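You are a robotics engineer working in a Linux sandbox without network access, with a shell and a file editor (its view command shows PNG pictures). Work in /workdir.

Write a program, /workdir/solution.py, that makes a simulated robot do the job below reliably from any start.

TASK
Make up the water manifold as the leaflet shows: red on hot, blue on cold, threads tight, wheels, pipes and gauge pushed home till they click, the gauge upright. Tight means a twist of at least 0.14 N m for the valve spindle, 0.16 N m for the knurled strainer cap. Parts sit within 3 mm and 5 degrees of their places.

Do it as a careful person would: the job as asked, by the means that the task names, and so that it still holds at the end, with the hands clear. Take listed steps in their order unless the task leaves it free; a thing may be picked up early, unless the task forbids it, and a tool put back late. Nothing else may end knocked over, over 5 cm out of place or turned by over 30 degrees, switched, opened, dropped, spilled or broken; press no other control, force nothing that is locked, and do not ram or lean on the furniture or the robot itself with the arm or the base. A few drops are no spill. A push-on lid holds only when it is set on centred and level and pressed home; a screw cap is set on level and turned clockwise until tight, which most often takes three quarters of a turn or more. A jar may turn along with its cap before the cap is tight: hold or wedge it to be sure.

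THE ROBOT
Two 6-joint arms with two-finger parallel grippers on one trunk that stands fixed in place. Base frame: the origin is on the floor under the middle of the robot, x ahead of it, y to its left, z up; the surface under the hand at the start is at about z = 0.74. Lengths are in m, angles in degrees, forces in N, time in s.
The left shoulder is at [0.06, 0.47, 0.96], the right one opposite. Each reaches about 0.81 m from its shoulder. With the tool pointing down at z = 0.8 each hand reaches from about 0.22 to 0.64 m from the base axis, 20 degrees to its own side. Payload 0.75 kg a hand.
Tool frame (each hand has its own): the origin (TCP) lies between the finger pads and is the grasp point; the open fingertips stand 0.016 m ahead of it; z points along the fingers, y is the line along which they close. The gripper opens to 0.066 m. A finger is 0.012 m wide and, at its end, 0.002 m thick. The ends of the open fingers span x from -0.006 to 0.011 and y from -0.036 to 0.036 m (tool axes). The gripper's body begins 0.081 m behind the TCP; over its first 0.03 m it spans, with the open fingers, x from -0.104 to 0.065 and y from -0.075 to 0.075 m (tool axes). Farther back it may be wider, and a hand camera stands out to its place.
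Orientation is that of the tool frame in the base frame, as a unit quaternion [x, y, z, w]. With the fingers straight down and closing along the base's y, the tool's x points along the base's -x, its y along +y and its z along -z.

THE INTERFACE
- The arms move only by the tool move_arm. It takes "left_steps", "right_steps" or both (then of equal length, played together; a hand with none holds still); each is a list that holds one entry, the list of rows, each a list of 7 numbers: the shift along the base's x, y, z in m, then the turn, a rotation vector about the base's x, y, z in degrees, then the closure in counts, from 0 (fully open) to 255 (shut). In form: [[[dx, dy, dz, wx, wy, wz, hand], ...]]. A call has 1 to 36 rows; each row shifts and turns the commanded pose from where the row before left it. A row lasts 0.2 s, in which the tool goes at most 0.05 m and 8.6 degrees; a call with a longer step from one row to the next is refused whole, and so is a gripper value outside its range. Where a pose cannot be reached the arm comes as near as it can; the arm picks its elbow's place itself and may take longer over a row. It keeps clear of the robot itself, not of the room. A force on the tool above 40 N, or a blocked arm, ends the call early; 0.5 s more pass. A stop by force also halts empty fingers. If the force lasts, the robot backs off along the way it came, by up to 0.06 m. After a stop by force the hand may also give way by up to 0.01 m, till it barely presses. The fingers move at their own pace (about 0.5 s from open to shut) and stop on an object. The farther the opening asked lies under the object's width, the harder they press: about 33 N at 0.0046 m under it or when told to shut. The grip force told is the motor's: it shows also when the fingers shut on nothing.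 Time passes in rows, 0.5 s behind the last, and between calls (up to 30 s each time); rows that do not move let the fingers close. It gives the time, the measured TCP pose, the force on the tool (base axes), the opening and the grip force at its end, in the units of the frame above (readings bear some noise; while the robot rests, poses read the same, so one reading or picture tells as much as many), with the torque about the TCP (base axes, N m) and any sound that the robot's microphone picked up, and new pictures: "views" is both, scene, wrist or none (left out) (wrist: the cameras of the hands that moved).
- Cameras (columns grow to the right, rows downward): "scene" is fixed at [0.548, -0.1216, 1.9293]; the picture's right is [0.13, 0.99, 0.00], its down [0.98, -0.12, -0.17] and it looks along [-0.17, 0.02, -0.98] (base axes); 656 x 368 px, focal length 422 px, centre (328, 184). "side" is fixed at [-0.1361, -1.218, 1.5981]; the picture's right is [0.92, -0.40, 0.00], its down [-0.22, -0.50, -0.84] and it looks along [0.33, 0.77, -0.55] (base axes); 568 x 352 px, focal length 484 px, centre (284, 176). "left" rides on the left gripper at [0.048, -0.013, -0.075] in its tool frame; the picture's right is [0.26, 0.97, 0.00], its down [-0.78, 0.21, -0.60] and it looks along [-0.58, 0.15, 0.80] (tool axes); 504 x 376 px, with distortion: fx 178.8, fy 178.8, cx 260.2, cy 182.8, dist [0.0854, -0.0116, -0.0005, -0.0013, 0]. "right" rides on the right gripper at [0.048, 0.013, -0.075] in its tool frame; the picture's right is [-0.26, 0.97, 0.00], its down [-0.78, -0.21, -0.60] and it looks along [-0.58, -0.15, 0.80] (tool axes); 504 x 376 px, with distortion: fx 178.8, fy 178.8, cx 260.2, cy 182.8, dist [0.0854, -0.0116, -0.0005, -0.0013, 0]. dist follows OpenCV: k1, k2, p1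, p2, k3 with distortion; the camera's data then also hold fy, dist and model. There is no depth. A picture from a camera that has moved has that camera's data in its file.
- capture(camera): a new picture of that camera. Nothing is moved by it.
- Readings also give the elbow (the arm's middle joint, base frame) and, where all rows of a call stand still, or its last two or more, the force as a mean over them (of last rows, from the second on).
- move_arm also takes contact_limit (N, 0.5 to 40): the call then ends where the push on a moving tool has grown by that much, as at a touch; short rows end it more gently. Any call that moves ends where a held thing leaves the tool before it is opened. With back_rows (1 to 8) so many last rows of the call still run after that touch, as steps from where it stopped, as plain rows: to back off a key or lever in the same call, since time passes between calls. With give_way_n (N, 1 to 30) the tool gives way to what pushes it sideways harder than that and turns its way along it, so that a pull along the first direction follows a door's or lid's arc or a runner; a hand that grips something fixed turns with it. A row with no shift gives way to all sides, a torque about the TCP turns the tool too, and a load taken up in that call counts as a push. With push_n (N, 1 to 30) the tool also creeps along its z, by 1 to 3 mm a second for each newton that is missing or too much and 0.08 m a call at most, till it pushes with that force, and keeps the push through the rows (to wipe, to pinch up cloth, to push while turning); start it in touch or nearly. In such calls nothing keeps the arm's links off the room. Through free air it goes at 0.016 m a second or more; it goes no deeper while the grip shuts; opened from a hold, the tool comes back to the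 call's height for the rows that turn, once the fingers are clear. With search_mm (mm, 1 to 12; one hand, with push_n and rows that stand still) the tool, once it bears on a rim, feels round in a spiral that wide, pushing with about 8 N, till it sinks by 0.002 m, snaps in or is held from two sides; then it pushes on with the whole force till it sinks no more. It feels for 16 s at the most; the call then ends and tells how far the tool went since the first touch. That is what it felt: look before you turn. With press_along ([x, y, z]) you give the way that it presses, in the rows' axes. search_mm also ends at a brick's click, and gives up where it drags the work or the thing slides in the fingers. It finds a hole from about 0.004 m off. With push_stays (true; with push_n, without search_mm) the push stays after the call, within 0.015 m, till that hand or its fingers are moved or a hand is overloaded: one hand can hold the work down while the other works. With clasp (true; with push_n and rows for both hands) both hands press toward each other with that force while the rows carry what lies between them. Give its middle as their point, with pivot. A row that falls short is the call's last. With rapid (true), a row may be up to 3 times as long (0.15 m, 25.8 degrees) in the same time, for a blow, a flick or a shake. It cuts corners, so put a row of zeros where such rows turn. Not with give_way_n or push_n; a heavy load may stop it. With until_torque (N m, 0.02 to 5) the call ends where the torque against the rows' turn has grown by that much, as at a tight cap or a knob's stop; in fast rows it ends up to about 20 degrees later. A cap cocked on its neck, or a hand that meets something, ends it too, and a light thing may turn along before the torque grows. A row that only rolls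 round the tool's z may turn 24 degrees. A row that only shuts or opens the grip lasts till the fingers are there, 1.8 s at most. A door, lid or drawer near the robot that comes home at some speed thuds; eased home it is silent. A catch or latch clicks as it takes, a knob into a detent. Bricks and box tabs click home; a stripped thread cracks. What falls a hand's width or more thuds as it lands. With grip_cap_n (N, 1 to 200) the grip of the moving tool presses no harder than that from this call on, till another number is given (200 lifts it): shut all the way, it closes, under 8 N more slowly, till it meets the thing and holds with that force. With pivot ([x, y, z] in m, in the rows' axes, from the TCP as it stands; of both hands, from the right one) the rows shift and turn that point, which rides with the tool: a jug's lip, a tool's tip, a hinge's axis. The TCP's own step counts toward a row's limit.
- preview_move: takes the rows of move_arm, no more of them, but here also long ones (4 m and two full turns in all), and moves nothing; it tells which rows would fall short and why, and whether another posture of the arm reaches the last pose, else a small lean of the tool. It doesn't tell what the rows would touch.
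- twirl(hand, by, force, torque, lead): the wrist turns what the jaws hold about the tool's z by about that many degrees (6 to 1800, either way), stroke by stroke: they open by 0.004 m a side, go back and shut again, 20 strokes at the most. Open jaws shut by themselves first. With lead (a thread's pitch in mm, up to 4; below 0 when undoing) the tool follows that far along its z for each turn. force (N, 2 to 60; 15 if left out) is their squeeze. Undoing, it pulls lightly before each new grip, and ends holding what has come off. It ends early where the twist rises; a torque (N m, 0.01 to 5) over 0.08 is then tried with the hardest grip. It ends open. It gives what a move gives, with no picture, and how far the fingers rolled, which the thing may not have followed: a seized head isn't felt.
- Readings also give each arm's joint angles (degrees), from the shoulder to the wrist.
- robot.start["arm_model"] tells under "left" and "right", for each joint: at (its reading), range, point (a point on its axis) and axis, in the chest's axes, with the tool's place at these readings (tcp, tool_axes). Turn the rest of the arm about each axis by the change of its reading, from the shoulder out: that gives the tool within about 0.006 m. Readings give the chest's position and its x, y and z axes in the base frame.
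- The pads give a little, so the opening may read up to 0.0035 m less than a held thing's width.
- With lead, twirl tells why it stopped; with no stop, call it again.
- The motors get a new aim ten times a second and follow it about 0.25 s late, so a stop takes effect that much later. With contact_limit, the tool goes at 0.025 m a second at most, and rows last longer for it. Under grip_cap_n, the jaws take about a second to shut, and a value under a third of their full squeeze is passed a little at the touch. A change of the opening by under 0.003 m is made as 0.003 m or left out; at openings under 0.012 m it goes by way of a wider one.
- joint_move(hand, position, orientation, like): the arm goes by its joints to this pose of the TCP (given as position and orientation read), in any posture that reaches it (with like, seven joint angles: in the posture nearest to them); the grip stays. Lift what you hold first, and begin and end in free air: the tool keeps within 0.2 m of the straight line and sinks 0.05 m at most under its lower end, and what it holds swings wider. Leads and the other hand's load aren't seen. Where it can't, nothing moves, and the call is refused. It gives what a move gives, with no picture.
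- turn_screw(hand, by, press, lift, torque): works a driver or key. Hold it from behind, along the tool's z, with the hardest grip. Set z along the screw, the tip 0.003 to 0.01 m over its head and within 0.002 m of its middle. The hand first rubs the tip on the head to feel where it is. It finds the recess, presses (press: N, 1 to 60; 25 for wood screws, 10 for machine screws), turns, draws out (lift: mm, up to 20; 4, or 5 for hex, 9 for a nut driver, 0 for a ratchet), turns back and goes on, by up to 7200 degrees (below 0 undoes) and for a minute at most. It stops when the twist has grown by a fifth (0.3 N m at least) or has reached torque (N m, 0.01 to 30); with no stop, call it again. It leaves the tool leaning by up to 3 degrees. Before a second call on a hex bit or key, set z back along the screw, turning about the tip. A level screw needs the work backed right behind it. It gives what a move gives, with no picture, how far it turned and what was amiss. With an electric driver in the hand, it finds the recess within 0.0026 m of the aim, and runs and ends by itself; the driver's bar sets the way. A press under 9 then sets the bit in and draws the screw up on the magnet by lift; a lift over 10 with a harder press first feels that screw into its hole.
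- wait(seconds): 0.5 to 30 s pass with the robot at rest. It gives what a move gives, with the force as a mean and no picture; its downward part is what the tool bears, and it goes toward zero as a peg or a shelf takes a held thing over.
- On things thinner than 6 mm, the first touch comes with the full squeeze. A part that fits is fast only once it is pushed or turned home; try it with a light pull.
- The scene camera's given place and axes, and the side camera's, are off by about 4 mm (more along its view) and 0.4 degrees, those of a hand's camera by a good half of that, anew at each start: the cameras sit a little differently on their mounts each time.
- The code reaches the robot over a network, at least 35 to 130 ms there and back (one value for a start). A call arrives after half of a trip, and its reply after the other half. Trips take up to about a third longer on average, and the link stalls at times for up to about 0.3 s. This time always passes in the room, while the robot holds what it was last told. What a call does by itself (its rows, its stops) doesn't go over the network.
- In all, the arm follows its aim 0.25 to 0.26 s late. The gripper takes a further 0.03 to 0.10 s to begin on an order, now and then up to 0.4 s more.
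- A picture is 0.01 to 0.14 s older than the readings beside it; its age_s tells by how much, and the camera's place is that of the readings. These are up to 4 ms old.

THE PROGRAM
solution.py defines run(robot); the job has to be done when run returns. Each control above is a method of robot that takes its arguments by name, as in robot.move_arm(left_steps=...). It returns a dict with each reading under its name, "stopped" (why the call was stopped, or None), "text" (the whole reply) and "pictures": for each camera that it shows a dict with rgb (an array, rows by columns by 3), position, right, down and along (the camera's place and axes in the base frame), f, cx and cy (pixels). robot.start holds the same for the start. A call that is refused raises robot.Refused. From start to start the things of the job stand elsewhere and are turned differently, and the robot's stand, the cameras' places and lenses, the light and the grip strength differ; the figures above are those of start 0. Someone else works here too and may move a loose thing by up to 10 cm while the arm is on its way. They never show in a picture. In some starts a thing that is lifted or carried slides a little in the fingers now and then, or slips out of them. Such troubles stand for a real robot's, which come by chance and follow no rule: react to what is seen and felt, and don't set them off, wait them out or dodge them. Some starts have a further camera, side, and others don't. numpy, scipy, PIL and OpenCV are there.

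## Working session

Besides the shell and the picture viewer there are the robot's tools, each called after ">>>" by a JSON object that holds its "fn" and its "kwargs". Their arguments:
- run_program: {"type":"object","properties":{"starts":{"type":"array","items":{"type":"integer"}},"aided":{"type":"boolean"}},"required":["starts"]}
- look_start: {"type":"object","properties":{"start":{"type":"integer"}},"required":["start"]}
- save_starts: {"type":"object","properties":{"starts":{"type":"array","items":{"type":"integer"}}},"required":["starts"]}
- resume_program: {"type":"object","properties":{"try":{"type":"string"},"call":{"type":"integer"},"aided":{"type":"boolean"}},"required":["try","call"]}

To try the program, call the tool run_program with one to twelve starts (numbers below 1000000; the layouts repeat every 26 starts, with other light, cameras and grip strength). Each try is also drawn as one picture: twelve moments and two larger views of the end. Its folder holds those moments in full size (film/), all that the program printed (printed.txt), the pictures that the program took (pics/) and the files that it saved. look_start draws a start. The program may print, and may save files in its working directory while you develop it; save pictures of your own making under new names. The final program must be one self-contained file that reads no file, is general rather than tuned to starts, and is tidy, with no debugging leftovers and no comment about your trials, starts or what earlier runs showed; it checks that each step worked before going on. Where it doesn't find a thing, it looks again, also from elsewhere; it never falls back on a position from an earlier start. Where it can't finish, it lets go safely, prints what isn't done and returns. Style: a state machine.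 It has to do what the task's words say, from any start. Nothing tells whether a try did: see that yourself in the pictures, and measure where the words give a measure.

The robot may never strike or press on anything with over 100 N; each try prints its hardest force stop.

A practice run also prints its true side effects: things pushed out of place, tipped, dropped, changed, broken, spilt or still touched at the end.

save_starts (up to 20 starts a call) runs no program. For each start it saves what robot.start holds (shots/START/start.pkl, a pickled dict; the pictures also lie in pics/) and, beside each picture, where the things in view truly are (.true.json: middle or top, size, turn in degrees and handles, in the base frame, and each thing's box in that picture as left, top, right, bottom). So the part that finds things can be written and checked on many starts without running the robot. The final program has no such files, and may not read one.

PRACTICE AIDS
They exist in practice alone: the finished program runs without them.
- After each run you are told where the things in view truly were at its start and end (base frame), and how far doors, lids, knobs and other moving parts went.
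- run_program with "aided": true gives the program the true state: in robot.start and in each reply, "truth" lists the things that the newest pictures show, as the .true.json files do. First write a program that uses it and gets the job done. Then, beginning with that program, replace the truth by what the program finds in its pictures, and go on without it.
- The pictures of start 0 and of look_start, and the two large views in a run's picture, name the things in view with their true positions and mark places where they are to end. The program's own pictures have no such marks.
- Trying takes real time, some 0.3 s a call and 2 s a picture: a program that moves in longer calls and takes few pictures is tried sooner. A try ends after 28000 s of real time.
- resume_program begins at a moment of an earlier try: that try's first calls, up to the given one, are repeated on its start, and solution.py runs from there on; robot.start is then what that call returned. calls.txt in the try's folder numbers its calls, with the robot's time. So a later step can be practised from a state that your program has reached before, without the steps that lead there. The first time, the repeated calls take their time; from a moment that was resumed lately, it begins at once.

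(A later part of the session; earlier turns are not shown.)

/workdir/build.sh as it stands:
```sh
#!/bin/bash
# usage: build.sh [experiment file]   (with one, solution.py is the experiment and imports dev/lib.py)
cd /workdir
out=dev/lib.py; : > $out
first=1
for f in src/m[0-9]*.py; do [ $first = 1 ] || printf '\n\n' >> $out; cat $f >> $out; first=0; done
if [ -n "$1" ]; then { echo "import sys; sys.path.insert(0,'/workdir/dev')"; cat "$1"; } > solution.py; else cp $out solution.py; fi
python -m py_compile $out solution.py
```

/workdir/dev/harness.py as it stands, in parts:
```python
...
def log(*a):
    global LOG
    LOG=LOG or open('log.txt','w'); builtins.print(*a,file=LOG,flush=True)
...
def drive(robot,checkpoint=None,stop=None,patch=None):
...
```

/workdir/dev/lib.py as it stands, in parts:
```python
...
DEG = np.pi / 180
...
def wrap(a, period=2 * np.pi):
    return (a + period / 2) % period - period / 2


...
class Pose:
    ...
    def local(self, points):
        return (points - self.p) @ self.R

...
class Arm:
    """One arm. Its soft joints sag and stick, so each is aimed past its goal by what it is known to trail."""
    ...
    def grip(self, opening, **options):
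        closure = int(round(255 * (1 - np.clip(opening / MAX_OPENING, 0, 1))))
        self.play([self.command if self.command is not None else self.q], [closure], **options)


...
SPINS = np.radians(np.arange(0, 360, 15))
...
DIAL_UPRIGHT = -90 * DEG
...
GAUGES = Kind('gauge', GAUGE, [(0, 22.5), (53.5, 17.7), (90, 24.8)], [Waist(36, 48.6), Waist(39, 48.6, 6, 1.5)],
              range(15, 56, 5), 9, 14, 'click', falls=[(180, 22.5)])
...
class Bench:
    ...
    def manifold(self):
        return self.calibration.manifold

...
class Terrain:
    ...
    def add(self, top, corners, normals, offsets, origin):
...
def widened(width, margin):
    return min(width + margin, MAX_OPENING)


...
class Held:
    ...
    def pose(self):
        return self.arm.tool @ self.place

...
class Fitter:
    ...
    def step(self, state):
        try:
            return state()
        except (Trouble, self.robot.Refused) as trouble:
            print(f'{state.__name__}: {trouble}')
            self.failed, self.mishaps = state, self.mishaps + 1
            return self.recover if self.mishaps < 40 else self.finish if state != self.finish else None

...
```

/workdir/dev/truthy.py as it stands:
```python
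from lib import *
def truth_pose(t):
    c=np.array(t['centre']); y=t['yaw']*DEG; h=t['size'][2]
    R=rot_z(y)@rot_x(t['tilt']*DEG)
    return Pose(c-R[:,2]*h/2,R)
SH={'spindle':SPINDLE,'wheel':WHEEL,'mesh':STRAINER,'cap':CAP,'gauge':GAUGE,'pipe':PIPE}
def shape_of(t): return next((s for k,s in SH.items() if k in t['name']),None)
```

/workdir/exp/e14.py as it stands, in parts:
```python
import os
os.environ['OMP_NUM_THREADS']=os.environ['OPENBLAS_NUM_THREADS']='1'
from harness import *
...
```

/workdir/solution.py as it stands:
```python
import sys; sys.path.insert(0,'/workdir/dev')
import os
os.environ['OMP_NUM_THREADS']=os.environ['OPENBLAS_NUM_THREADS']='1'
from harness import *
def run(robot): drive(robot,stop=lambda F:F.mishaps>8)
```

View /workdir/runs/031_start41/film.png

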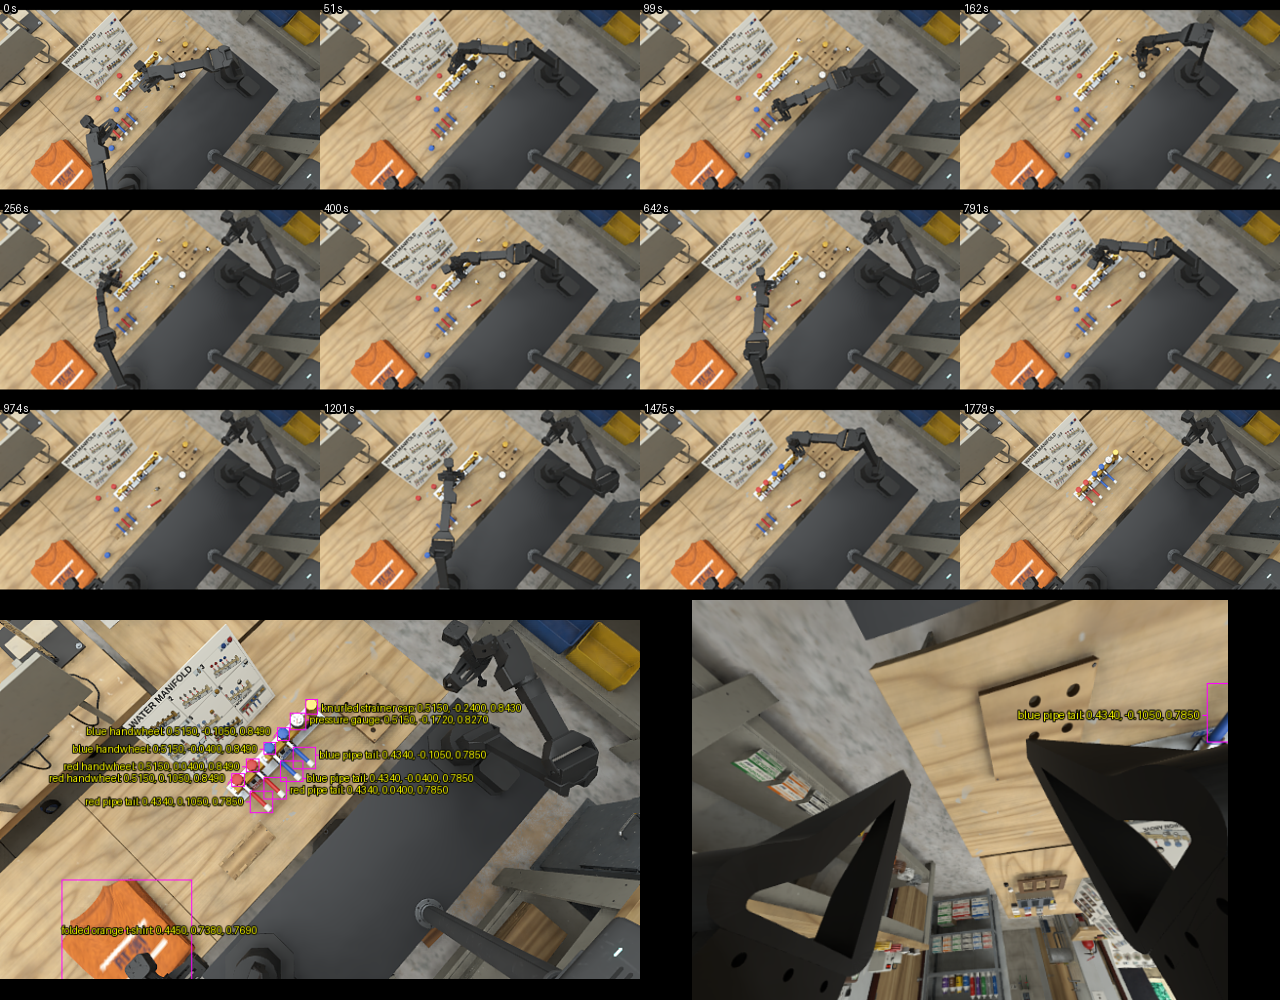

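```bash
cd /workdir && grep -n "1285" runs/031_start36/log.txt | head -3; sed -n '/1285/,+1p' runs/031_start36/calls.txt | cut -c1-400 | head; cat > exp/e15.py <<'E'
import os
os.environ['OMP_NUM_THREADS']=os.environ['OPENBLAS_NUM_THREADS']='1'
from harness import *
import lib
def run(robot):
    dropped=set(); S={}
    def patch(F):
        swing=Arm.swing
        def slipping(arm,q,splits=3):
            held=F.hands.held
            if held and F.statename=='insert' and F.job.name not in dropped:
                dropped.add(F.job.name); rng=S['rng']
                swing(arm,arm.q+(q-arm.q)*rng.uniform(.2,1))
                log('>> drop',held.kind.name,(F.bench.manifold.local(held.pose.p)*1000).round())
                arm.grip(widened(arm.opening,.012)); arm.grip(0)
            return swing(arm,q,splits)
        Arm.swing=slipping
        costs=lib.spin_costs
        def askew(kind):
            a=np.abs(wrap(SPINS-DIAL_UPRIGHT-S.get('off',0))); return (2*(a>.01)+a)*(kind is GAUGES)
        lib.spin_costs=askew
    def stop(F):
        if F.bench and 'rng' not in S:
            B=F.bench; S['rng']=np.random.default_rng(int(abs(B.manifold.p[1])*1e5)); S['off']=S['rng'].choice([-15,15,30])*DEG
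            B.steps=[step[:1] for step in B.steps]
        return F.mishaps>14 or F.robot.n>1300
    drive(robot,stop=stop,patch=patch)
E
./build.sh exp/e15.py
```

```text
603:  ! 1285 move_arm  right hand out of reach, approached as far as the arm can: row 1 (row 1: the arm can't take that pose from this posture; short by 0.0 m and 3.0 degrees)
605:[1285 t1915 real2235 cpu243] recover strainer cap
813 1285.1 s move_arm
814 1285.9 s move_arm
1285 1914.7 s move_arm
1286 1915.6 s move_arm
```

>>> {"fn": "run_program", "kwargs": {"starts": [27,29,30,32], "aided": true}}

```text
start 27: the program ran to its end; ended at 1288 s after 782 calls; force stops 0; side effects: none; picture: runs/032_start27/film.png
truly, at the start (base frame, m): mesh strainer middle [0.323, -0.399, 0.787], turned -103.0 degrees; valve spindle middle [0.357, -0.136, 0.752], turned 146.0 degrees; red handwheel middle [0.586, 0.413, 0.751], turned 175.0 degrees; red pipe tail middle [0.337, 0.287, 0.754], turned -90.0 degrees; valve spindle middle [0.42, 0.034, 0.752], turned 56.0 degrees; red handwheel middle [0.619, 0.211, 0.751], turned 167.0 degrees; red pipe tail middle [0.337, 0.381, 0.754], turned -90.0 degrees; valve spindle middle [0.284, -0.073, 0.752], turned 37.0 degrees; blue handwheel middle [0.617, 0.28, 0.751], turned 142.0 degrees; blue pipe tail middle [0.337, 0.237, 0.754], turned -90.0 degrees; valve spindle middle [0.532, -0.273, 0.752], turned 88.0 degrees; blue handwheel middle [0.321, 0.01, 0.751], turned -75.0 degrees; blue pipe tail middle [0.337, 0.335, 0.754], turned -90.0 degrees; knurled strainer cap middle [0.394, -0.427, 0.773], turned -85.0 degrees; pressure gauge middle [0.507, -0.42, 0.763], turned -122.0 degrees
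truly, at the end (base frame, m): mesh strainer middle [0.515, -0.19, 0.817], turned -47.0 degrees; valve spindle middle [0.357, -0.136, 0.752], turned 146.0 degrees; red handwheel middle [0.586, 0.413, 0.751], turned 175.0 degrees; red pipe tail middle [0.337, 0.287, 0.754], turned -90.0 degrees; valve spindle middle [0.42, 0.034, 0.752], turned 56.0 degrees; red handwheel middle [0.619, 0.211, 0.751], turned 167.0 degrees; red pipe tail middle [0.337, 0.381, 0.754], turned -90.0 degrees; valve spindle middle [0.515, 0.01, 0.828], turned 136.0 degrees; blue handwheel middle [0.658, 0.169, 0.751], turned 157.0 degrees; blue pipe tail middle [0.319, 0.179, 0.75], turned -66.0 degrees; valve spindle middle [0.531, -0.274, 0.752], turned 89.0 degrees; blue handwheel middle [0.515, 0.01, 0.849], turned -135.0 degrees; blue pipe tail middle [0.434, 0.01, 0.785], turned -90.0 degrees; knurled strainer cap middle [0.515, -0.19, 0.843], turned 142.0 degrees; pressure gauge middle [0.556, -0.177, 0.766], turned -48.0 degrees; folded orange t-shirt middle [0.445, 0.788, 0.769], turned -89.0 degrees
insert: the spindle has slipped out of the fingers
insert: the blue wheel has slipped out of the fingers
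insert: the strainer has slipped out of the fingers
insert: the cap has slipped out of the fingers
close_in: the cap is not where it was
close_in: the cap is not where it was
insert: the gauge has slipped out of the fingers
choose: no gauge can be taken
pick: the fingers did not close on the gauge as they should
choose: no gauge can be taken
choose: no gauge can be taken
choose: no gauge can be taken
choose: no gauge can be taken
insert: the blue pipe has slipped out of the fingers

start 29: the program ran to its end; ended at 908 s after 618 calls; force stops 0; side effects: none; picture: runs/032_start29/film.png
truly, at the start (base frame, m): mesh strainer middle [0.407, -0.393, 0.787], turned -101.0 degrees; valve spindle middle [0.372, -0.213, 0.752], turned -110.0 degrees; red handwheel middle [0.506, 0.39, 0.751], turned -129.0 degrees; red pipe tail middle [0.387, 0.287, 0.754], turned -90.0 degrees; valve spindle middle [0.441, -0.031, 0.752], turned 130.0 degrees; red handwheel middle [0.34, 0.127, 0.751], turned 102.0 degrees; red pipe tail middle [0.387, 0.381, 0.754], turned -90.0 degrees; valve spindle middle [0.682, -0.396, 0.752], turned 98.0 degrees; blue handwheel middle [0.456, 0.101, 0.751], turned -17.0 degrees; blue pipe tail middle [0.387, 0.237, 0.754], turned -90.0 degrees; valve spindle middle [0.536, -0.24, 0.752], turned 64.0 degrees; blue handwheel middle [0.573, 0.286, 0.751], turned 126.0 degrees; blue pipe tail middle [0.387, 0.335, 0.754], turned -90.0 degrees; knurled strainer cap middle [0.479, -0.415, 0.773], turned -64.0 degrees; pressure gauge middle [0.306, -0.316, 0.763], turned 166.0 degrees; leaflet middle [0.742, 0.112, 0.873], turned -93.0 degrees
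truly, at the end (base frame, m): mesh strainer middle [0.45, -0.366, 0.772], turned -40.0 degrees; valve spindle middle [0.395, 0.102, 0.752], turned -131.0 degrees; red handwheel middle [0.506, 0.39, 0.751], turned -129.0 degrees; red pipe tail middle [0.387, 0.287, 0.754], turned -90.0 degrees; valve spindle middle [0.565, 0.01, 0.828], turned 146.0 degrees; red handwheel middle [0.34, 0.127, 0.751], turned 102.0 degrees; red pipe tail middle [0.387, 0.381, 0.754], turned -90.0 degrees; valve spindle middle [0.682, -0.396, 0.752], turned 98.0 degrees; blue handwheel middle [0.565, 0.01, 0.849], turned -76.0 degrees; blue pipe tail middle [0.441, 0.128, 0.75], turned -87.0 degrees; valve spindle middle [0.536, -0.24, 0.752], turned 64.0 degrees; blue handwheel middle [0.636, 0.286, 0.751], turned 73.0 degrees; blue pipe tail middle [0.484, 0.01, 0.785], turned -90.0 degrees; knurled strainer cap middle [0.479, -0.415, 0.773], turned -64.0 degrees; pressure gauge middle [0.565, -0.122, 0.827], turned -90.0 degrees
insert: the spindle has slipped out of the fingers
insert: the left arm stopped (left hand): the held thing left the tool; the commanded pose is now the measured one
insert: the blue wheel has slipped out of the fingers
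insert: the strainer has slipped out of the fingers
close_in: the strainer is not where it was
close_in: the strainer is not where it was
close_in: the strainer is not where it was
close_in: the strainer is not where it was
close_in: the strainer is not where it was
close_in: the strainer is not where it was
close_in: the strainer is not where it was
close_in: the strainer is not where it was
close_in: the strainer is not where it was
close_in: the strainer is not where it was
close_in: the strainer is not where it was
close_in: the strainer is not where it was
close_in: the strainer is not where it was
close_in: the strainer is not where it was
close_in: the strainer is not where it was
close_in: the strainer is not where it was
close_in: the strainer is not where it was
close_in: the strainer is not where it was
close_in: the strainer is not where it was
insert: the gauge has slipped out of the fingers
insert: the blue pipe has slipped out of the fingers

start 30: the program ran to its end; ended at 1539 s after 984 calls; force stops 0; side effects: none; picture: runs/032_start30/film.png
truly, at the start (base frame, m): mesh strainer middle [0.378, -0.375, 0.787], turned -63.0 degrees; valve spindle middle [0.498, 0.029, 0.752], turned 31.0 degrees; red handwheel middle [0.427, 0.096, 0.751], turned -12.0 degrees; red pipe tail middle [0.387, 0.287, 0.754], turned -90.0 degrees; valve spindle middle [0.382, -0.09, 0.752], turned 5.0 degrees; red handwheel middle [0.486, 0.262, 0.751], turned -155.0 degrees; red pipe tail middle [0.387, 0.381, 0.754], turned -90.0 degrees; valve spindle middle [0.596, -0.237, 0.752], turned 111.0 degrees; blue handwheel middle [0.351, 0.164, 0.751], turned -177.0 degrees; blue pipe tail middle [0.387, 0.237, 0.754], turned -90.0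 degrees; valve spindle middle [0.33, -0.103, 0.752], turned -21.0 degrees; blue handwheel middle [0.583, 0.366, 0.751], turned 39.0 degrees; blue pipe tail middle [0.387, 0.335, 0.754], turned -90.0 degrees; knurled strainer cap middle [0.488, -0.366, 0.773], turned -74.0 degrees; pressure gauge middle [0.525, -0.464, 0.763], turned 78.0 degrees
truly, at the end (base frame, m): mesh strainer middle [0.565, -0.19, 0.817], turned -98.0 degrees; valve spindle middle [0.498, 0.029, 0.752], turned 31.0 degrees; red handwheel middle [0.427, 0.096, 0.751], turned -12.0 degrees; red pipe tail middle [0.363, -0.172, 0.75], turned -148.0 degrees; valve spindle middle [0.401, -0.061, 0.752], turned -46.0 degrees; red handwheel middle [0.486, 0.262, 0.751], turned -155.0 degrees; red pipe tail middle [0.387, 0.381, 0.754], turned -90.0 degrees; valve spindle middle [0.596, -0.237, 0.752], turned 111.0 degrees; blue handwheel middle [0.565, 0.01, 0.849], turned 105.0 degrees; blue pipe tail middle [0.484, 0.01, 0.785], turned -90.0 degrees; valve spindle middle [0.565, 0.01, 0.828], turned 121.0 degrees; blue handwheel middle [0.634, 0.194, 0.758], turned -19.0 degrees; blue pipe tail middle [0.387, 0.335, 0.754], turned -90.0 degrees; knurled strainer cap middle [0.565, -0.19, 0.843], turned -43.0 degrees; pressure gauge middle [0.565, -0.122, 0.827], turned -89.0 degrees
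insert: the spindle has slipped out of the fingers
insert: the blue wheel has slipped out of the fingers
insert: the strainer has slipped out of the fingers
close_in: the strainer is not where it was
insert: the cap has slipped out of the fingers
insert: the gauge has slipped out of the fingers
insert: the blue pipe has slipped out of the fingers

start 32: the program ran to its end; ended at 1574 s after 892 calls; force stops 0; side effects: none; picture: runs/032_start32/film.png
truly, at the start (base frame, m): mesh strainer middle [0.329, -0.456, 0.787], turned -92.0 degrees; valve spindle middle [0.551, -0.257, 0.755], turned 9.0 degrees; red handwheel middle [0.467, 0.227, 0.751], turned -127.0 degrees; red pipe tail middle [0.337, 0.237, 0.754], turned -90.0 degrees; valve spindle middle [0.364, -0.559, 0.752], turned -8.0 degrees; red handwheel middle [0.649, 0.321, 0.751], turned 138.0 degrees; red pipe tail middle [0.337, 0.331, 0.754], turned -90.0 degrees; valve spindle middle [0.423, -0.166, 0.752], turned 74.0 degrees; blue handwheel middle [0.273, 0.097, 0.751], turned 17.0 degrees; blue pipe tail middle [0.337, 0.187, 0.754], turned -90.0 degrees; valve spindle middle [0.437, -0.082, 0.752], turned 87.0 degrees; blue handwheel middle [0.579, 0.336, 0.751], turned -109.0 degrees; blue pipe tail middle [0.337, 0.285, 0.754], turned -90.0 degrees; knurled strainer cap middle [0.39, -0.474, 0.773], turned -91.0 degrees; pressure gauge middle [0.33, -0.185, 0.763], turned 20.0 degrees; leaflet middle [0.748, -0.052, 0.873], turned -100.0 degrees
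truly, at the end (base frame, m): mesh strainer middle [0.515, -0.241, 0.817], turned -122.0 degrees; valve spindle middle [0.551, -0.257, 0.755], turned 9.0 degrees; red handwheel middle [0.462, 0.238, 0.751], turned -128.0 degrees; red pipe tail middle [0.317, 0.236, 0.754], turned -104.0 degrees; red handwheel middle [0.515, 0.04, 0.849], turned 104.0 degrees; red pipe tail middle [0.434, 0.04, 0.785], turned -90.0 degrees; valve spindle middle [0.423, -0.166, 0.752], turned 74.0 degrees; blue handwheel middle [0.273, 0.097, 0.751], turned 17.0 degrees; blue pipe tail middle [0.337, 0.187, 0.754], turned -90.0 degrees; valve spindle middle [0.437, -0.082, 0.752], turned 87.0 degrees; blue handwheel middle [0.579, 0.336, 0.751], turned -109.0 degrees; blue pipe tail middle [0.337, 0.285, 0.754], turned -90.0 degrees; knurled strainer cap middle [0.515, -0.24, 0.843], turned 162.0 degrees; pressure gauge middle [0.333, 0.001, 0.764], turned 167.0 degrees; folded orange t-shirt middle [0.445, 0.738, 0.769], turned -89.0 degrees; folded orange t-shirt middle [0.441, 0.728, 0.749], turned -91.0 degrees
insert: the spindle has slipped out of the fingers
insert: the red wheel has slipped out of the fingers
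insert: the strainer has slipped out of the fingers
close_in: the strainer is not where it was
close_in: the strainer is not where it was
close_in: the strainer is not where it was
close_in: the strainer is not where it was
close_in: the strainer is not where it was
close_in: the strainer is not where it was
close_in: the strainer is not where it was
close_in: the strainer is not where it was
close_in: the strainer is not where it was
close_in: the strainer is not where it was
close_in: the strainer is not where it was
close_in: the strainer is not where it was
close_in: the strainer is not where it was
insert: the cap has slipped out of the fingers
close_in: the gauge is not where it was
close_in: the gauge is not where it was
close_in: the gauge is not where it was
close_in: the gauge is not where it was
close_in: the gauge is not where it was
close_in: the gauge is not where it was
close_in: the gauge is not where it was
close_in: the gauge is not where it was
close_in: the gauge is not where it was
close_in: the gauge is not where it was
close_in: the gauge is not where it was
close_in: the gauge is not where it was
close_in: the gauge is not where it was
close_in: the gauge is not where it was
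close_in: the gauge is not where it was
close_in: the gauge is not where it was
close_in: the gauge is not where it was
close_in: the gauge is not where it was
close_in: the gauge is not where it was
insert: the red pipe has slipped out of the fingers
```

```bash
cd /workdir && for s in 27 29; do python dev/lg.py 032_start$s | cut -c1-900; echo; done
```

```text
 [0 set_up] [3 calibrate]
 [34 survey]..............
 [72 choose] spindle right 3.8 direct [-230. -229. 13.] tilt90 w25 skew0 lean40 [72 close_in] [76 pick] h.77 [82 insert] >>drop spindle [-249. -215.   72.] >>insert: the spindle has slipped out of the fingers
 [89 recover]
 [92 survey]...
 [101 choose] spindle right 4.3 direct [-167. -182. 13.] tilt90 w25 skew0 lean40 [101 close_in] [106 pick] h.78 [112 insert] h.68 h.75 h.69[-1.2 0.6 2.5] sink8.3(F2/8) h.74[-4. -0.7 -7.2] [124 let_go] [127 screw] left 3.4 (35, 60)------------------ T(24.1/0.24/1.3) T(24.1/0.24/0.8) [242 inspect] seated 0.70 [ -0.1 -0.1 -11.5] OK
 [247 choose] blue wheel left 0.7 direct [102. 124. 12.] tilt0 w36 skew0 lean35 [247 close_in] [253 pick] h.85 [259 insert] >>drop blue wheel [ 53. -17. 105.] !261 move_arm  heard: thud >>insert: the blue wheel has slipped out of the fingers
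 [265 recover]
 [268 survey]...
 [277 choose] blue wheel right 0.8 direct [-193. -145. 12.] tilt0 w36 skew0 lean35 [277 close_in] [283 pick] h.91 [289 insert] h.89 h.86 h.86[-0.5 0.1 4.1] sink10.5(F2/7) h.85[0.3 -0.2 -10.6] [301 push] snap sink12.3(F14/21) [305 let_go] [308 inspect] seated 0.89 [ -0.3 -0.2 -12. ] OK
 [311 choose] strainer right 0.4 direct [-192. -553. 48.] tilt0 w22 skew0 lean15 [311 close_in] [315 pick] h.82 [323 insert] >>drop strainer [-121. -501.   81.] >>insert: the strainer has slipped out of the fingers
 [328 recover]
 [331 survey]....
 [342 choose] strainer right 0.4 direct [-121. -500. 48.] tilt0 w22 skew0 lean15 [342 close_in] [346 pick] h.80 [352 insert] h.78 h.81 h.84[-1.5 0.6 4.6] sink30.1(F2/4) h.81[-1.2 0.4 -30.6] [368 let_go] [371 inspect] seated 0.81 [ 0. 0. -39.] OK
 [374 choose] cap right 0.5 direct [-121. -582. 33.] tilt0 w38 skew0 lean15 [374 close_in] [378 pick] h.87 [384 insert] >>drop cap [ -14. -378.  159.] !386 move_arm  heard: thud >>insert: the cap has slipped out of the fingers
 [390 recover]
 [393 survey]...
 [401 choose] cap right 6.9 lay [ 55. -390. 16.] tilt91 w38 skew0 lean10 [401 close_in] [406 pick] h.56 [414 lay] laying right 2.6 tip (0,) tilt90 h.75..
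 [430 choose] cap right 4.5 direct [-159. -197. 20.] tilt90 w38 skew0 lean42 [430 close_in] >>close_in: the cap is not where it was
 [434 choose] cap right 2.4 direct [-158. -198. 20.] tilt90 w38 skew-0 lean40 [434 close_in] >>close_in: the cap is not where it was
 [438 choose] cap right 4.8 direct [-158. -197. 20.] tilt90 w38 skew-0 lean42 [438 close_in] [442 pick] h.93 [452 insert] h.87 h.88 h.86[-0.2 -1.4 3.5] sink7.6(F11/21) h.82[0.3 -0.8 -9.7] [468 let_go] [471 screw] right 0.1 (0, 180)----- T(39.2/0.45/1.0) T(38.1/0.41/1.9) [535 inspect] seated 0.78 [ 0. -0. -14.] OK
 [540 choose] dial -122.0/-122 gauge right 0.5 direct [ -8. -574. 23.] tilt0 w49 skew0 lean20 [544 close_in] [547 pick] h.75 [555 insert] >>drop gauge [   4. -345.  160.] !557 move_arm  heard: thud >>insert: the gauge has slipped out of the fingers
 [561 recover]
 [564 survey].......
 [583 choose] gauge none gauge none >>choose: no gauge can be taken
 [583 survey].......
 [601 choose] gauge right 17.6 lay [ -21. -352. 26.] tilt79 w49 skew0 lean20 [601 close_in] [605 pick] >>pick: the fingers did not close on the gauge as they should
 [609 recover]
 [612 survey].....
 [626 choose] gauge none gauge none >>choose: no gauge can be taken
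 [626 survey]........
 [648 choose] gauge none gauge none >>choose: no gauge can be taken
 [648 survey]....
 [658 choose] gauge none gauge none >>choose: no gauge can be taken
 [658 survey]..........
 [690 choose] gauge none gauge none >>choose: no gauge can be taken
 [690 survey].........
 [712 choose] blue pipe left 1.6 direct [-179. 82. 14.] tilt90 w20 skew0 lean5 [712 close_in] [717 pick] h.82 [727 insert] >>drop blue pipe [-75. -98.  83.] >>insert: the blue pipe has slipped out of the fingers
 [733 recover]
 [736 survey]...
 [744 choose] blue pipe left 2.1 direct [-179. 178. 13.] tilt90 w20 skew0 lean0 [744 close_in] [749 pick] h.77 [755 insert] h.76 h.66 h.69[-1.7 1.1 6. ] sink15.5(F2/10) h.66[-1.3 1. -15.5] [771 push] snap sink19.5(F11/8) [775 let_go] [778 inspect] seated 0.81 [ 0.2 0.1 -17.3] OK
 [781 choose] [781 finish] >>undone ['spindle 4', 'spindle 2', 'spindle 1', 'blue wheel 4', 'red wheel 2', 'red wheel 1', 'gauge', 'blue pipe 4', 'red pipe 

 [0 set_up] [3 calibrate]
 [33 survey].............
 [64 choose] spindle right 4.7 direct [-194. -366. 12.] tilt90 w25 skew0 lean40 [64 close_in] [68 pick] h.72 [76 insert] >>drop spindle [ -10. -153.  124.] >>insert: the spindle has slipped out of the fingers
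 [82 recover]
 [85 survey]..
 [89 choose] spindle left 8.0 direct [-188. -75. 12.] tilt90 w25 skew-0 lean25 [89 close_in] [93 pick] h.36 [99 insert] !100 joint_move stopped (left hand): the held thing left the tool; the commanded pose is now the measured one stopped (left hand): the held thing l >>insert: the left arm stopped (left hand): the held thing left the tool; the commanded pose is now the measured one
 [100 recover]
 [103 survey]..
 [108 choose] spindle right 7.8 lay [-122. -185. 12.] tilt90 w25 skew0 lean10 [108 close_in] [113 pick] h.71 [121 lay] laying right 4.1 tip (0,) tilt90 h.72...
 [138 choose] spindle right 3.8 direct [-219. -157. 12.] tilt90 w25 skew-0 lean40 [138 close_in] [143 pick] h.76 [151 insert] refused h.73 h.69 h.67[-1.4 -0.7 2. ] sink7.3(F2/4) h.74[0.2 0. -6.8] [164 let_go] [167 screw] left 4.1 (40, 60)------------------ T(24.3/0.27/0.7) T(24.0/0.28/1.5) [284 inspect] seated 0.69 [ 0. 0.2 -11.8] OK
 [289 choose] blue wheel left 0.9 direct [ 9. 130. 11.] tilt0 w36 skew0 lean40 [289 close_in] [296 pick] h.81 [302 insert] >>drop blue wheel [  8. 133.  63.] >>insert: the blue wheel has slipped out of the fingers
 [309 recover]
 [312 survey]..
 [317 choose] blue wheel left 1.7 direct [-112. -48. 12.] tilt0 w36 skew0 lean35 [317 close_in] [323 pick] h.84 [329 insert] h.83 h.81 h.80[0.6 -0.1 7.8] sink10.8(F2/5) h.80[0.4 -0. -11. ] [342 push] snap sink12.7(F17/21) [347 let_go] [350 inspect] seated 0.86 [ -0.5 0.4 -11.8] OK
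 [353 choose] strainer right 0.4 direct [-158. -547. 48.] tilt0 w22 skew0 lean15 [353 close_in] [358 pick] h.87 [364 insert] >>drop strainer [ -80. -482.   84.] >>insert: the strainer has slipped out of the fingers
 [369 recover]
 [372 survey]..
 [377 choose] strainer right 8.0 direct [-116. -521. 31.] tilt91 w22 skew0 lean41 [377 close_in] >>close_in: the strainer is not where it was
 [380 choose] strainer right 3.5 direct [-116. -521. 32.] tilt90 w22 skew-0 lean50 [380 close_in] >>close_in: the strainer is not where it was
 [383 choose] strainer right 8.0 direct [-116. -522. 31.] tilt91 w22 skew0 lean41 [383 close_in] >>close_in: the strainer is not where it was
 [386 choose] strainer right 3.4 direct [-115. -520. 32.] tilt90 w22 skew-0 lean45 [386 close_in] >>close_in: the strainer is not where it was
 [388 choose] strainer right 7.8 direct [-116. -521. 31.] tilt90 w22 skew0 lean40 [388 close_in] >>close_in: the strainer is not where it was
 [390 choose] strainer right 3.5 direct [-116. -521. 32.] tilt90 w22 skew0 lean50 [390 close_in] >>close_in: the strainer is not where it was
 [393 choose] strainer right 7.8 direct [-116. -521. 31.] tilt90 w22 skew-0 lean40 [393 close_in] >>close_in: the strainer is not where it was
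 [396 choose] strainer right 3.5 direct [-115. -520. 32.] tilt90 w22 skew0 lean50 [396 close_in] >>close_in: the strainer is not where it was
 [399 choose] strainer right 7.8 direct [-116. -522. 31.] tilt90 w22 skew-0 lean40 [399 close_in] >>close_in: the strainer is not where it was
 [402 choose] strainer right 3.6 direct [-114. -520. 31.] tilt90 w22 skew0 lean45 [402 close_in] >>close_in: the strainer is not where it was
 [404 choose] strainer right 7.9 direct [-116. -521. 31.] tilt90 w22 skew-0 lean40 [404 close_in] >>close_in: the strainer is not where it was
 [406 choose] strainer right 3.5 direct [-116. -521. 32.] tilt90 w22 skew0 lean50 [406 close_in] >>close_in: the strainer is not where it was
 [409 choose] strainer right 8.0 direct [-115. -521. 31.] tilt90 w22 skew-0 lean40 [409 close_in] >>close_in: the strainer is not where it was
 [412 choose] strainer right 3.5 direct [-115. -520. 31.] tilt90 w22 skew0 lean50 [412 close_in] >>close_in: the strainer is not where it was
 [415 choose] strainer right 8.2 direct [-116. -522. 31.] tilt91 w22 skew-0 lean41 [415 close_in] >>close_in: the strainer is not where it was
 [418 choose] strainer right 3.7 direct [-115. -520. 31.] tilt90 w22 skew0 lean50 [418 close_in] >>close_in: the strainer is not where it was
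 [421 choose] strainer right 7.9 direct [-115. -521. 31.] tilt90 w22 skew-0 lean40 [421 close_in] >>close_in: the strainer is not where it was
 [424 choose] strainer right 3.5 direct [-115. -520. 31.] tilt90 w22 skew0 lean45 [424 close_in] >>close_in: the strainer is not where it was
 [426 choose] strainer right 7.9 direct [-116. -522. 31.] tilt90 w22 skew-0 lean40 [426 close_in] >>close_in: the strainer is not where it was
 [428 choose] dial 166.0/166 gauge right 0.4 direct [-259. -471. 23.] tilt0 w49 skew-0 lean20 [431 close_in] [434 pick] h.67 [440 insert] >>drop gauge [-188. -396.   62.] >>insert: the gauge has slipped out of the fingers
 [446 recover]
 [449 survey]..
 [454 choose] gauge right 4.3 lay [-222. -389. 18.] tilt53 w49 skew0 lean20 [454 close_in] [458 pick] h.72 [466 lay] laying right 0.6 tip (0,) tilt0 h.76..
 [481 choose] dial -53.0/-53 gauge right 0.3 direct [-217. -154. 23.] tilt0 w49 skew0 lean20 [484 close_in] [487 pick] h.72 [493 insert] h.72 h.74 h.72[-0.4 -0.2 0.9] sink11.5(F5/5) h.73[-0.7 -0.3 -11.5] [504 push] snap sink13.3(F11/16) [507 let_go] [510 inspect] seated 0.87 [ 0.3 0.4 -13.2] dial -75.5/-75 [513 twist] right 0.5 (15, 17) [527 inspect] seated 0.88 [ 0.3 0.3 -13.3] dial -85.5/-85 [530 twist] right 0.4 (15, 7) [539 inspect] seated 0.83 [ 0.3 0.3 -13.1] dial -89.5/-90 OK
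 [542 choose] blue pipe left 1.2 direct [-179. 85. 14.] tilt90 w20 skew0 lean30 [542 close_in] [547 pick] h.71 [559 insert] >>drop blue pipe [-69. -24.  87.] >>insert: the blue pipe has slipped out of the fingers
 [565 recover]
 [568 survey]...
 [576 choose] blue pipe left 1.9 direct [-181. 179. 14.] tilt90 w20 skew0 lean0 [576 close_in] [581 pick] h.75 [589 insert] h.72 h.76 h.75[-1.5 0.7 5. ] sink17.7(F2/15) h.69[-1.1 0.4 -17.2] [605 push] snap sink19.7(F17/21) [610 let_go] [613 inspect] seated 0.69 [ 0.2 -0.1 -17.2] OK
 [616 choose] [616 finish] >>undone ['spindle 4', 'spindle 2', 'spindle 1', 'blue wheel 4', 'red wheel 2', 'red wheel 1', 'strainer', 'strainer cap', 'blue 
```

```bash
cd /workdir && for s in 30 32; do python dev/lg.py 032_start$s | cut -c1-800; echo; done
```

```text
 [0 set_up] [3 calibrate]
 [33 survey]................
 [76 choose] spindle right 6.0 direct [-182. -246. 12.] tilt90 w25 skew0 lean45 [76 close_in] [81 pick] h.74 [89 insert] >>drop spindle [-139. -203.   60.] >>insert: the spindle has slipped out of the fingers
 [95 recover]
 [98 survey]...
 [106 choose] spindle right 6.1 direct [-234. -258. 13.] tilt90 w25 skew0 lean45 [106 close_in] [112 pick] h.76 [118 insert] refused refused refused refused h.63 h.59 h.55[-0.7 -0.6 1.2] sink4.3(F11/19) h.56[0.1 -0.3 -4.3] [137 let_go] [140 screw] left 4.6 (45, 60)----------------- T(24.7/0.21/2.1) T(26.4/0.13/1.4) [244 inspect] seated 0.73 [ -0. -0.1 -11.8] OK
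 [248 choose] blue wheel left 1.1 direct [ 16. 211. 12.] tilt0 w36 skew0 lean40 [248 close_in] [254 pick] h.83 [260 insert] >>drop blue wheel [ 29. -35. 145.] >>insert: the blue wheel has slipped out of the fingers
 [266 recover]
 [269 survey]..
 [274 choose] blue wheel none shove left 6.1 [-14. 51.] to [ 70. -60. 22.] shove right 28.3 [-15. 26.] to [ 71. -84. 21.] red pipe left 8.7 direct [-179. 132. 13.] tilt90 w20 skew0 lean35 [274 close_in] [279 pick] h.75 [287 shove] shove left 5.9 [-14. 51.] to [ 70. -60. 22.] refused refused refused h.79 refused [301 shove] shove left 1.2 [15. 26.] to [ 70. -53. 19.] refused refused h.82 refused refused refused refused [325 shove] shove left 1.3 [ 0. 30.] to [ 56. -48. 19.] refused h.80 refused refused refused [342 shove] [342 lay] laying left 1.2 tip (0,) tilt90 h.75.........
 [377 choose] blue wheel none shove left 1.5 [37. 37.] to [ 68. -15. 19.] red pipe left 2.0 direct [-180. 81. 13.] tilt90 w20 skew0 lean35 [377 close_in] [383 pick] h.77 [391 shove] shove left 1.5 [37. 37.] to [ 68. -15. 19.] refused h.72 refused refused refused [406 shove] shove left 1.1 [ 0. 53.] to [63. 22. 19.] h.74 [422 shove] [422 lay] laying left 1.0 tip (0,) tilt90 h.79....
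 [445 choose] blue wheel left 35.8 lay [64. 19. 19.] tilt87 w36 skew0 lean24 shove left 0.8 [-15. 26.] to [62. 30. 19.] red pipe left 1.5 direct [-251. -207. 11.] tilt90 w20 skew0 lean35 [445 close_in] [449 pick] h.72 [455 shove] shove left 0.8 [-15. 26.] to [62. 30. 19.] h.81 refused refused [470 shove] shove left 0.8 [-15. 26.] to [65. 42. 19.] h.66 [484 shove] shove left 8.7 [-26. 46.] to [45. 78. 20.] [484 lay] laying left 1.3 tip (0,) tilt90 h.65..
 [498 choose] blue wheel left 1.2 direct [-215. 6. 12.] tilt0 w36 skew0 lean40 [498 close_in] [502 pick] h.82 [508 insert] h.83 h.82 h.79[-0.2 0.8 2.5] sink10.4(F2/6) h.74[-0.3 0.5 -10.3] [520 push] snap sink12.0(F11/21) [523 let_go] [526 inspect] seated 0.90 [ -0.3 0.5 -12.2] OK
 [529 choose] strainer right 0.4 direct [-187. -530. 48.] tilt1 w22 skew-0 lean16 [529 close_in] [534 pick] h.81 [540 insert] >>drop strainer [ -40. -404.  103.] !542 move_arm  heard: thud >>insert: the strainer has slipped out of the fingers
 [545 recover]
 [548 survey]..........
 [570 choose] strainer right 8.7 lay [ -82. -392. 12.] tilt90 w22 skew-0 lean10 [570 close_in] >>close_in: the strainer is not where it was
 [573 choose] strainer right 3.8 direct [ -81. -393. 12.] tilt90 w22 skew0 lean40 [573 close_in] [576 pick] h.72 [582 insert] h.81 h.79 h.75[0.3 -1.8 3.1] sink31.2(F8/9) h.77[-0.2 1. -31. ] [602 let_go] [605 inspect] seated 0.82 [ 0. 0. -38.9] OK
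 [610 choose] cap right 0.5 direct [ -76. -523. 33.] tilt0 w38 skew0 lean15 [610 close_in] [614 pick] h.89 [620 insert] >>drop cap [ -53. -482.   80.] >>insert: the cap has slipped out of the fingers
 [626 recover]
 [629 survey]..
 [634 choose] cap right 0.5 direct [ -77. -472. 33.] tilt0 w38 skew0 lean15 [634 close_in] [638 pick] h.86 [644 insert] h.84 h.88 h.88[1.4 -0.5 6.9] sink11.5(F8/12) h.85[0.2 -0. -10.4] [658 let_go] [661 screw] right 1.4 (15, 120)--------- T(38.2/0.34/2.5) T(38.2/0.32/1.8) [737 inspect] seated 0.84 [ 0.1 0.1 -14. ] OK
 [742 choose] dial 77.8/78 gauge right 1.8 direct [ -40. -618. 23.] tilt1 w49 skew-0 lean25 [745 close_in] [748 pick] h.68 [754 insert] >>drop gauge [ -19. -490.  103.] !756 move_arm  heard: thud >>insert: the gauge has slipped out of the fingers
 [760 recover]
 [763 survey]...
 [770 choose] gauge right 14.9 lay [ 45. -555. 22.] tilt180 w49 skew0 lean50 [770 close_in] [774 pick] h.76 [780 lay] laying right 10.6 tip (0,) tilt90 h.77..
 [795 choose] gauge right 8.9 lay [-122. -286. 24.] tilt90 w49 skew-0 lean30 [795 close_in] [799 pick] h.76 [805 lay] laying right 4.6 tip (0,) tilt0 h.80..
 [820 choose] dial -125.1/-125 gauge right 1.1 direct [-167. -152. 23.] tilt0 w49 skew0 lean25 [822 close_in] [825 pick] h.67 [831 insert] h.69 h.65 h.68[-0.4 -0.5 4.1] sink11.2(F2/2) h.71[-0.6 -1.2 -11.3] [843 push] snap sink13.2(F17/23) [848 let_go] [851 inspect] seated 0.85 [ -0.1 -0. -13.6] dial -60.6/-59 [855 twist] right 2.8 (25, 33) [865 inspect] seated 0.84 [ -0.2 0. -13.3] dial -74.6/-74 [868 twist] right 1.5 (20, 19) [878 inspect] seated 0.84 [ -0. 0. -13.4] dial -83.7/-83 [881 twist] right 1.3 (25, 10) [891 inspect] seated 0.83 [ -0.1 -0. -13.5] dial -89.7/-89 OK
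 [895 choose] blue pipe left 1.2 direct [-224. -151. 11.] tilt91 w20 skew0 lean26 [895 close_in] [900 pick] h.60 [906 insert] >>drop blue pipe [-224. -204.   70.] >>insert: the blue pipe has slipped out of the fingers
 [913 recover]
 [916 survey]..
 [920 choose] blue pipe left 0.9 direct [-225. -164. 11.] tilt90 w20 skew0 lean25 [920 close_in] [925 pick] h.76 [931 insert] h.71 h.75 h.69[-2. 1.1 5.6] sink18.3(F5/11) h.72[2.8 0.2 -19.1] [946 push] snap sink23.6(F17/27) [952 let_go] [955 inspect] seated 0.81 [ 0.3 0.2 -15.3] OK
 [959 choose] [959 finish] >>undone ['spindle 4', 'spindle 2', 'spindle 1', 'blue wheel 4', 'red wheel 2', 'red wheel 1', 'blue pipe 4', 'red pipe 2', 'red 

 [0 set_up] [3 calibrate]
 [34 survey]........................................
 [152 choose] spindle right 4.1 direct [-154. -662. 13.] tilt90 w25 skew-0 lean35 [152 close_in] [157 pick] h.76 [163 insert] >>drop spindle [-171. -624.   96.] >>insert: the spindle has slipped out of the fingers
 [170 recover]
 [173 survey]...
 [181 choose] spindle right 5.3 direct [ -98. -717. 13.] tilt90 w25 skew-0 lean35 [181 close_in] [185 pick] h.79 [191 insert] h.78 h.77 h.74[-2.7 -0.5 1.1] sink7.3(F2/11) h.76[-1.3 -0.9 -7.2] [204 let_go] [207 screw] left 2.8 (25, 60)------------------ T(25.4/0.28/1.1) T(25.2/0.27/1.3) [322 inspect] seated 0.74 [ -0.1 -0.2 -11.9] OK
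 [326 choose] red wheel left 0.6 direct [-51. 123. 12.] tilt0 w36 skew0 lean35 [326 close_in] [332 pick] h.85 [338 insert] >>drop red wheel [-56. 125.  80.] >>insert: the red wheel has slipped out of the fingers
 [345 recover]
 [348 survey]...
 [355 choose] red wheel left 0.6 direct [132. 217. 12.] tilt0 w36 skew0 lean25 [355 close_in] [359 pick] h.88 [365 insert] h.84 h.82 h.80[0.2 0.3 2.5] sink11.1(F2/5) h.72[-0. -0. -10.8] [376 push] snap sink12.3(F14/24) [380 let_go] [383 inspect] seated 0.88 [ -0.7 -0.2 -12. ] OK
 [386 choose] strainer right 0.4 direct [-190. -560. 48.] tilt0 w22 skew0 lean15 [386 close_in] [391 pick] h.81 [397 insert] >>drop strainer [ -49. -433.  131.] !399 move_arm  heard: thud >>insert: the strainer has slipped out of the fingers
 [403 recover]
 [406 survey]...
 [413 choose] strainer right 3.5 direct [ -98. -469. 32.] tilt90 w22 skew-0 lean45 [413 close_in] >>close_in: the strainer is not where it was
 [418 choose] strainer right 8.2 direct [ -97. -470. 32.] tilt90 w22 skew0 lean40 [418 close_in] >>close_in: the strainer is not where it was
 [420 choose] strainer right 3.4 direct [ -97. -469. 32.] tilt90 w22 skew-0 lean45 [420 close_in] >>close_in: the strainer is not where it was
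 [423 choose] strainer right 8.0 direct [ -97. -470. 32.] tilt90 w22 skew0 lean40 [423 close_in] >>close_in: the strainer is not where it was
 [425 choose] strainer right 3.4 direct [ -97. -469. 32.] tilt90 w22 skew-0 lean45 [425 close_in] >>close_in: the strainer is not where it was
 [428 choose] strainer right 8.1 direct [ -97. -470. 32.] tilt90 w22 skew0 lean40 [428 close_in] >>close_in: the strainer is not where it was
 [430 choose] strainer right 3.4 direct [ -97. -469. 32.] tilt90 w22 skew0 lean45 [430 close_in] >>close_in: the strainer is not where it was
 [433 choose] strainer right 8.1 direct [ -97. -470. 32.] tilt90 w22 skew0 lean40 [433 close_in] >>close_in: the strainer is not where it was
 [435 choose] strainer right 3.4 direct [ -97. -469. 32.] tilt90 w22 skew0 lean45 [435 close_in] >>close_in: the strainer is not where it was
 [438 choose] strainer right 8.2 direct [ -97. -470. 32.] tilt90 w22 skew0 lean40 [438 close_in] >>close_in: the strainer is not where it was
 [440 choose] strainer right 3.4 direct [ -97. -469. 32.] tilt90 w22 skew0 lean45 [440 close_in] >>close_in: the strainer is not where it was
 [443 choose] strainer right 8.0 direct [ -97. -470. 32.] tilt90 w22 skew0 lean40 [443 close_in] >>close_in: the strainer is not where it was
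 [445 choose] strainer right 3.4 direct [ -97. -469. 32.] tilt90 w22 skew0 lean45 [445 close_in] >>close_in: the strainer is not where it was
 [448 choose] strainer right 8.1 direct [ -98. -470. 32.] tilt90 w22 skew0 lean40 [448 close_in] [452 pick] h.85 [458 insert] h.66 h.69 h.72[0.9 -2. 4.5] sink31.3(F2/3) h.69[-0.9 -1. -30.6] [474 let_go] [477 inspect] seated 0.83 [ -0.1 -0.4 -38.6] OK
 [482 choose] cap right 0.5 direct [-127. -580. 33.] tilt0 w38 skew0 lean15 [482 close_in] [486 pick] h.84 [492 insert] >>drop cap [ -83. -524.   82.] >>insert: the cap has slipped out of the fingers
 [498 recover]
 [501 survey]..
 [506 choose] cap right 0.5 direct [ -85. -522. 33.] tilt0 w38 skew0 lean15 [506 close_in] [510 pick] h.84 [516 insert] h.88 h.84 h.84[0.1 -0.8 3.4] sink10.1(F11/17) h.87[0. 0.2 -10.3] [531 let_go] [534 screw] right 0.1 (0, 180)----- T(37.8/0.36/3.5) T(38.9/0.46/5.9) [600 inspect] seated 0.79 [ 0. 0.1 -14. ] OK
 [605 choose] gauge left 14.1 lay [-170. -210. 22.] tilt180 w49 skew-0 lean40 [605 close_in] [609 pick] h.69 [615 lay] laying left 8.8 tip (0,) tilt90 refused h.66..
 [630 choose] gauge right 4.6 lay [-181. -105. 24.] tilt90 w49 skew0 lean50 [630 close_in] >>close_in: the gauge is not where it was
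 [633 survey]..
 [637 choose] gauge right 4.6 lay [-181. -104. 24.] tilt91 w49 skew0 lean50 [637 close_in] >>close_in: the gauge is not where it was
 [640 survey]..
 [644 choose] gauge right 4.6 lay [-181. -104. 24.] tilt91 w49 skew0 lean50 [644 close_in] >>close_in: the gauge is not where it was
 [647 survey]..
 [651 choose] gauge right 4.6 lay [-181. -104. 24.] tilt90 w49 skew0 lean50 [651 close_in] >>close_in: the gauge is not where it was
 [654 survey]..
 [658 choose] gauge right 4.6 lay [-182. -104. 24.] tilt91 w49 skew0 lean50 [658 close_in] >>close_in: the gauge is not where it was
 [661 survey]..
 [665 choose] gauge right 4.6 lay [-181. -103. 24.] tilt91 w49 skew0 lean50 [665 close_in] >>close_in: the gauge is not where it was
 [668 survey]..
 [672 choose] gauge right 4.7 lay [-181. -103. 24.] tilt91 w49 skew0 lean50 [672 close_in] >>close_in: the gauge is not where it was
 [675 survey]..
 [679 choose] gauge right 4.7 lay [-181. -103. 24.] tilt91 w49 skew-0 lean50 [679 close_in] >>close_in: the gauge is not where it was
 [682 survey]..
 [686 choose] gauge right 4.6 lay [-181. -104. 24.] tilt91 w49 skew-0 lean50 [686 close_in] >>close_in: the gauge is not where it was
 [689 survey]..
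 [693 choose] gauge right 4.6 lay [-182. -105. 24.] tilt91 w49 skew0 lean50 [693 close_in] >>close_in: the gauge is not where it was
 [696 survey]..
 [700 choose] gauge right 4.6 lay [-181. -105. 24.] tilt90 w49 skew0 lean50 [700 close_in] >>close_in: the gauge is not where it was
 [703 survey]..
 [707 choose] gauge right 4.6 lay [-181. -103. 24.] tilt91 w49 skew-0 lean50 [707 close_in] >>close_in: the gauge is not where it was
 [710 survey]..
 [714 choose] gauge right 4.7 lay [-182. -103. 24.] tilt91 w49 skew0 lean50 [714 close_in] >>close_in: the gauge is not where it was
 [717 survey]..
 [721 choose] gauge right 4.6 lay [-181. -103. 24.] tilt91 w49 skew0 lean50 [721 close_in] >>close_in: the gauge is not where it was
 [724 survey] refused..
 [729 choose] gauge right 4.6 lay [-181. -103. 24.] tilt91 w49 skew-0 lean50 [729 close_in] >>close_in: the gauge is not where it was
 [732 survey]..
 [736 choose] gauge right 4.6 lay [-181. -104. 23.] tilt91 w49 skew-0 lean50 [736 close_in] >>close_in: the gauge is not where it was
 [739 survey]..
 [743 choose] gauge right 4.6 lay [-181. -103. 24.] tilt91 w49 skew-0 lean50 [743 close_in] >>close_in: the gauge is not where it was
 [746 survey]..
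 [750 choose] gauge right 4.6 lay [-181. -104. 24.] tilt91 w49 skew0 lean50 [750 close_in] >>close_in: the gauge is not where it was
 [753 survey]..
 [757 choose] gauge right 4.6 lay [-181. -104. 24.] tilt91 w49 skew0 lean50 [757 close_in] >>close_in: the gauge is not where it was
 [760 survey]..
 [764 choose] red pipe left 1.8 direct [-181. 131. 13.] tilt90 w20 skew0 lean0 [764 close_in] [768 pick] h.75 [774 insert] >>drop red pipe [-133.  140.   79.] >>insert: the red pipe has slipped out of the fingers
 [780 recover]
 [783 survey]..
 [788 choose] red pipe left 1.5 direct [-181. 227. 15.] tilt90 w20 skew0 lean0 [788 close_in] [792 pick] h.69 [798 insert] h.62 h.63 h.69[5.3 -0.6 5.4] sink1.9(F11/4) h.69[0. -1.2 -1.2] h.68[-0.7 -1.2 5.4] sink1.3(F11/17) h.71[-0.1 -0.1 -1.2] h.70[-0.1 0.4 4.3] sink1.1(F11/20) h.68[1.3 -0.2 -1.5] h.73[3.9 -1. 5.1] sink1.3(F11/20) h.69[-1. 0.3 -1.2] h.64[-2.2 -0.4 4.3] sink1.4(F11/9) h.68[-0.1 -0.6 -1.3] h.68[-0.6 -0.1 4.7] sink0.4(F11/4) h.69[-0.6 1.8 -0.7] h.67[-1.5 2.9 4.6] sink0.9(F11/20) h.68[-0.1 -1.5 -1.2] h.66[-0.9 -2. 4.9] sink15.4(F2/14) h.63[3.6 -1. -15.4] [875 push] snap sink18.6(F17/30) [881 let_go] [884 inspect] seated 0.80 [ 0.2 0.2 -15.2] OK
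 [889 choose] [889 finish] >>undone ['spindle 3', 'spindle 1', 'spindle 4', 'blue wheel 3', 'red wheel 1', 'blue wheel 4', 'gauge', 'blue pipe 3', 'red pipe
```

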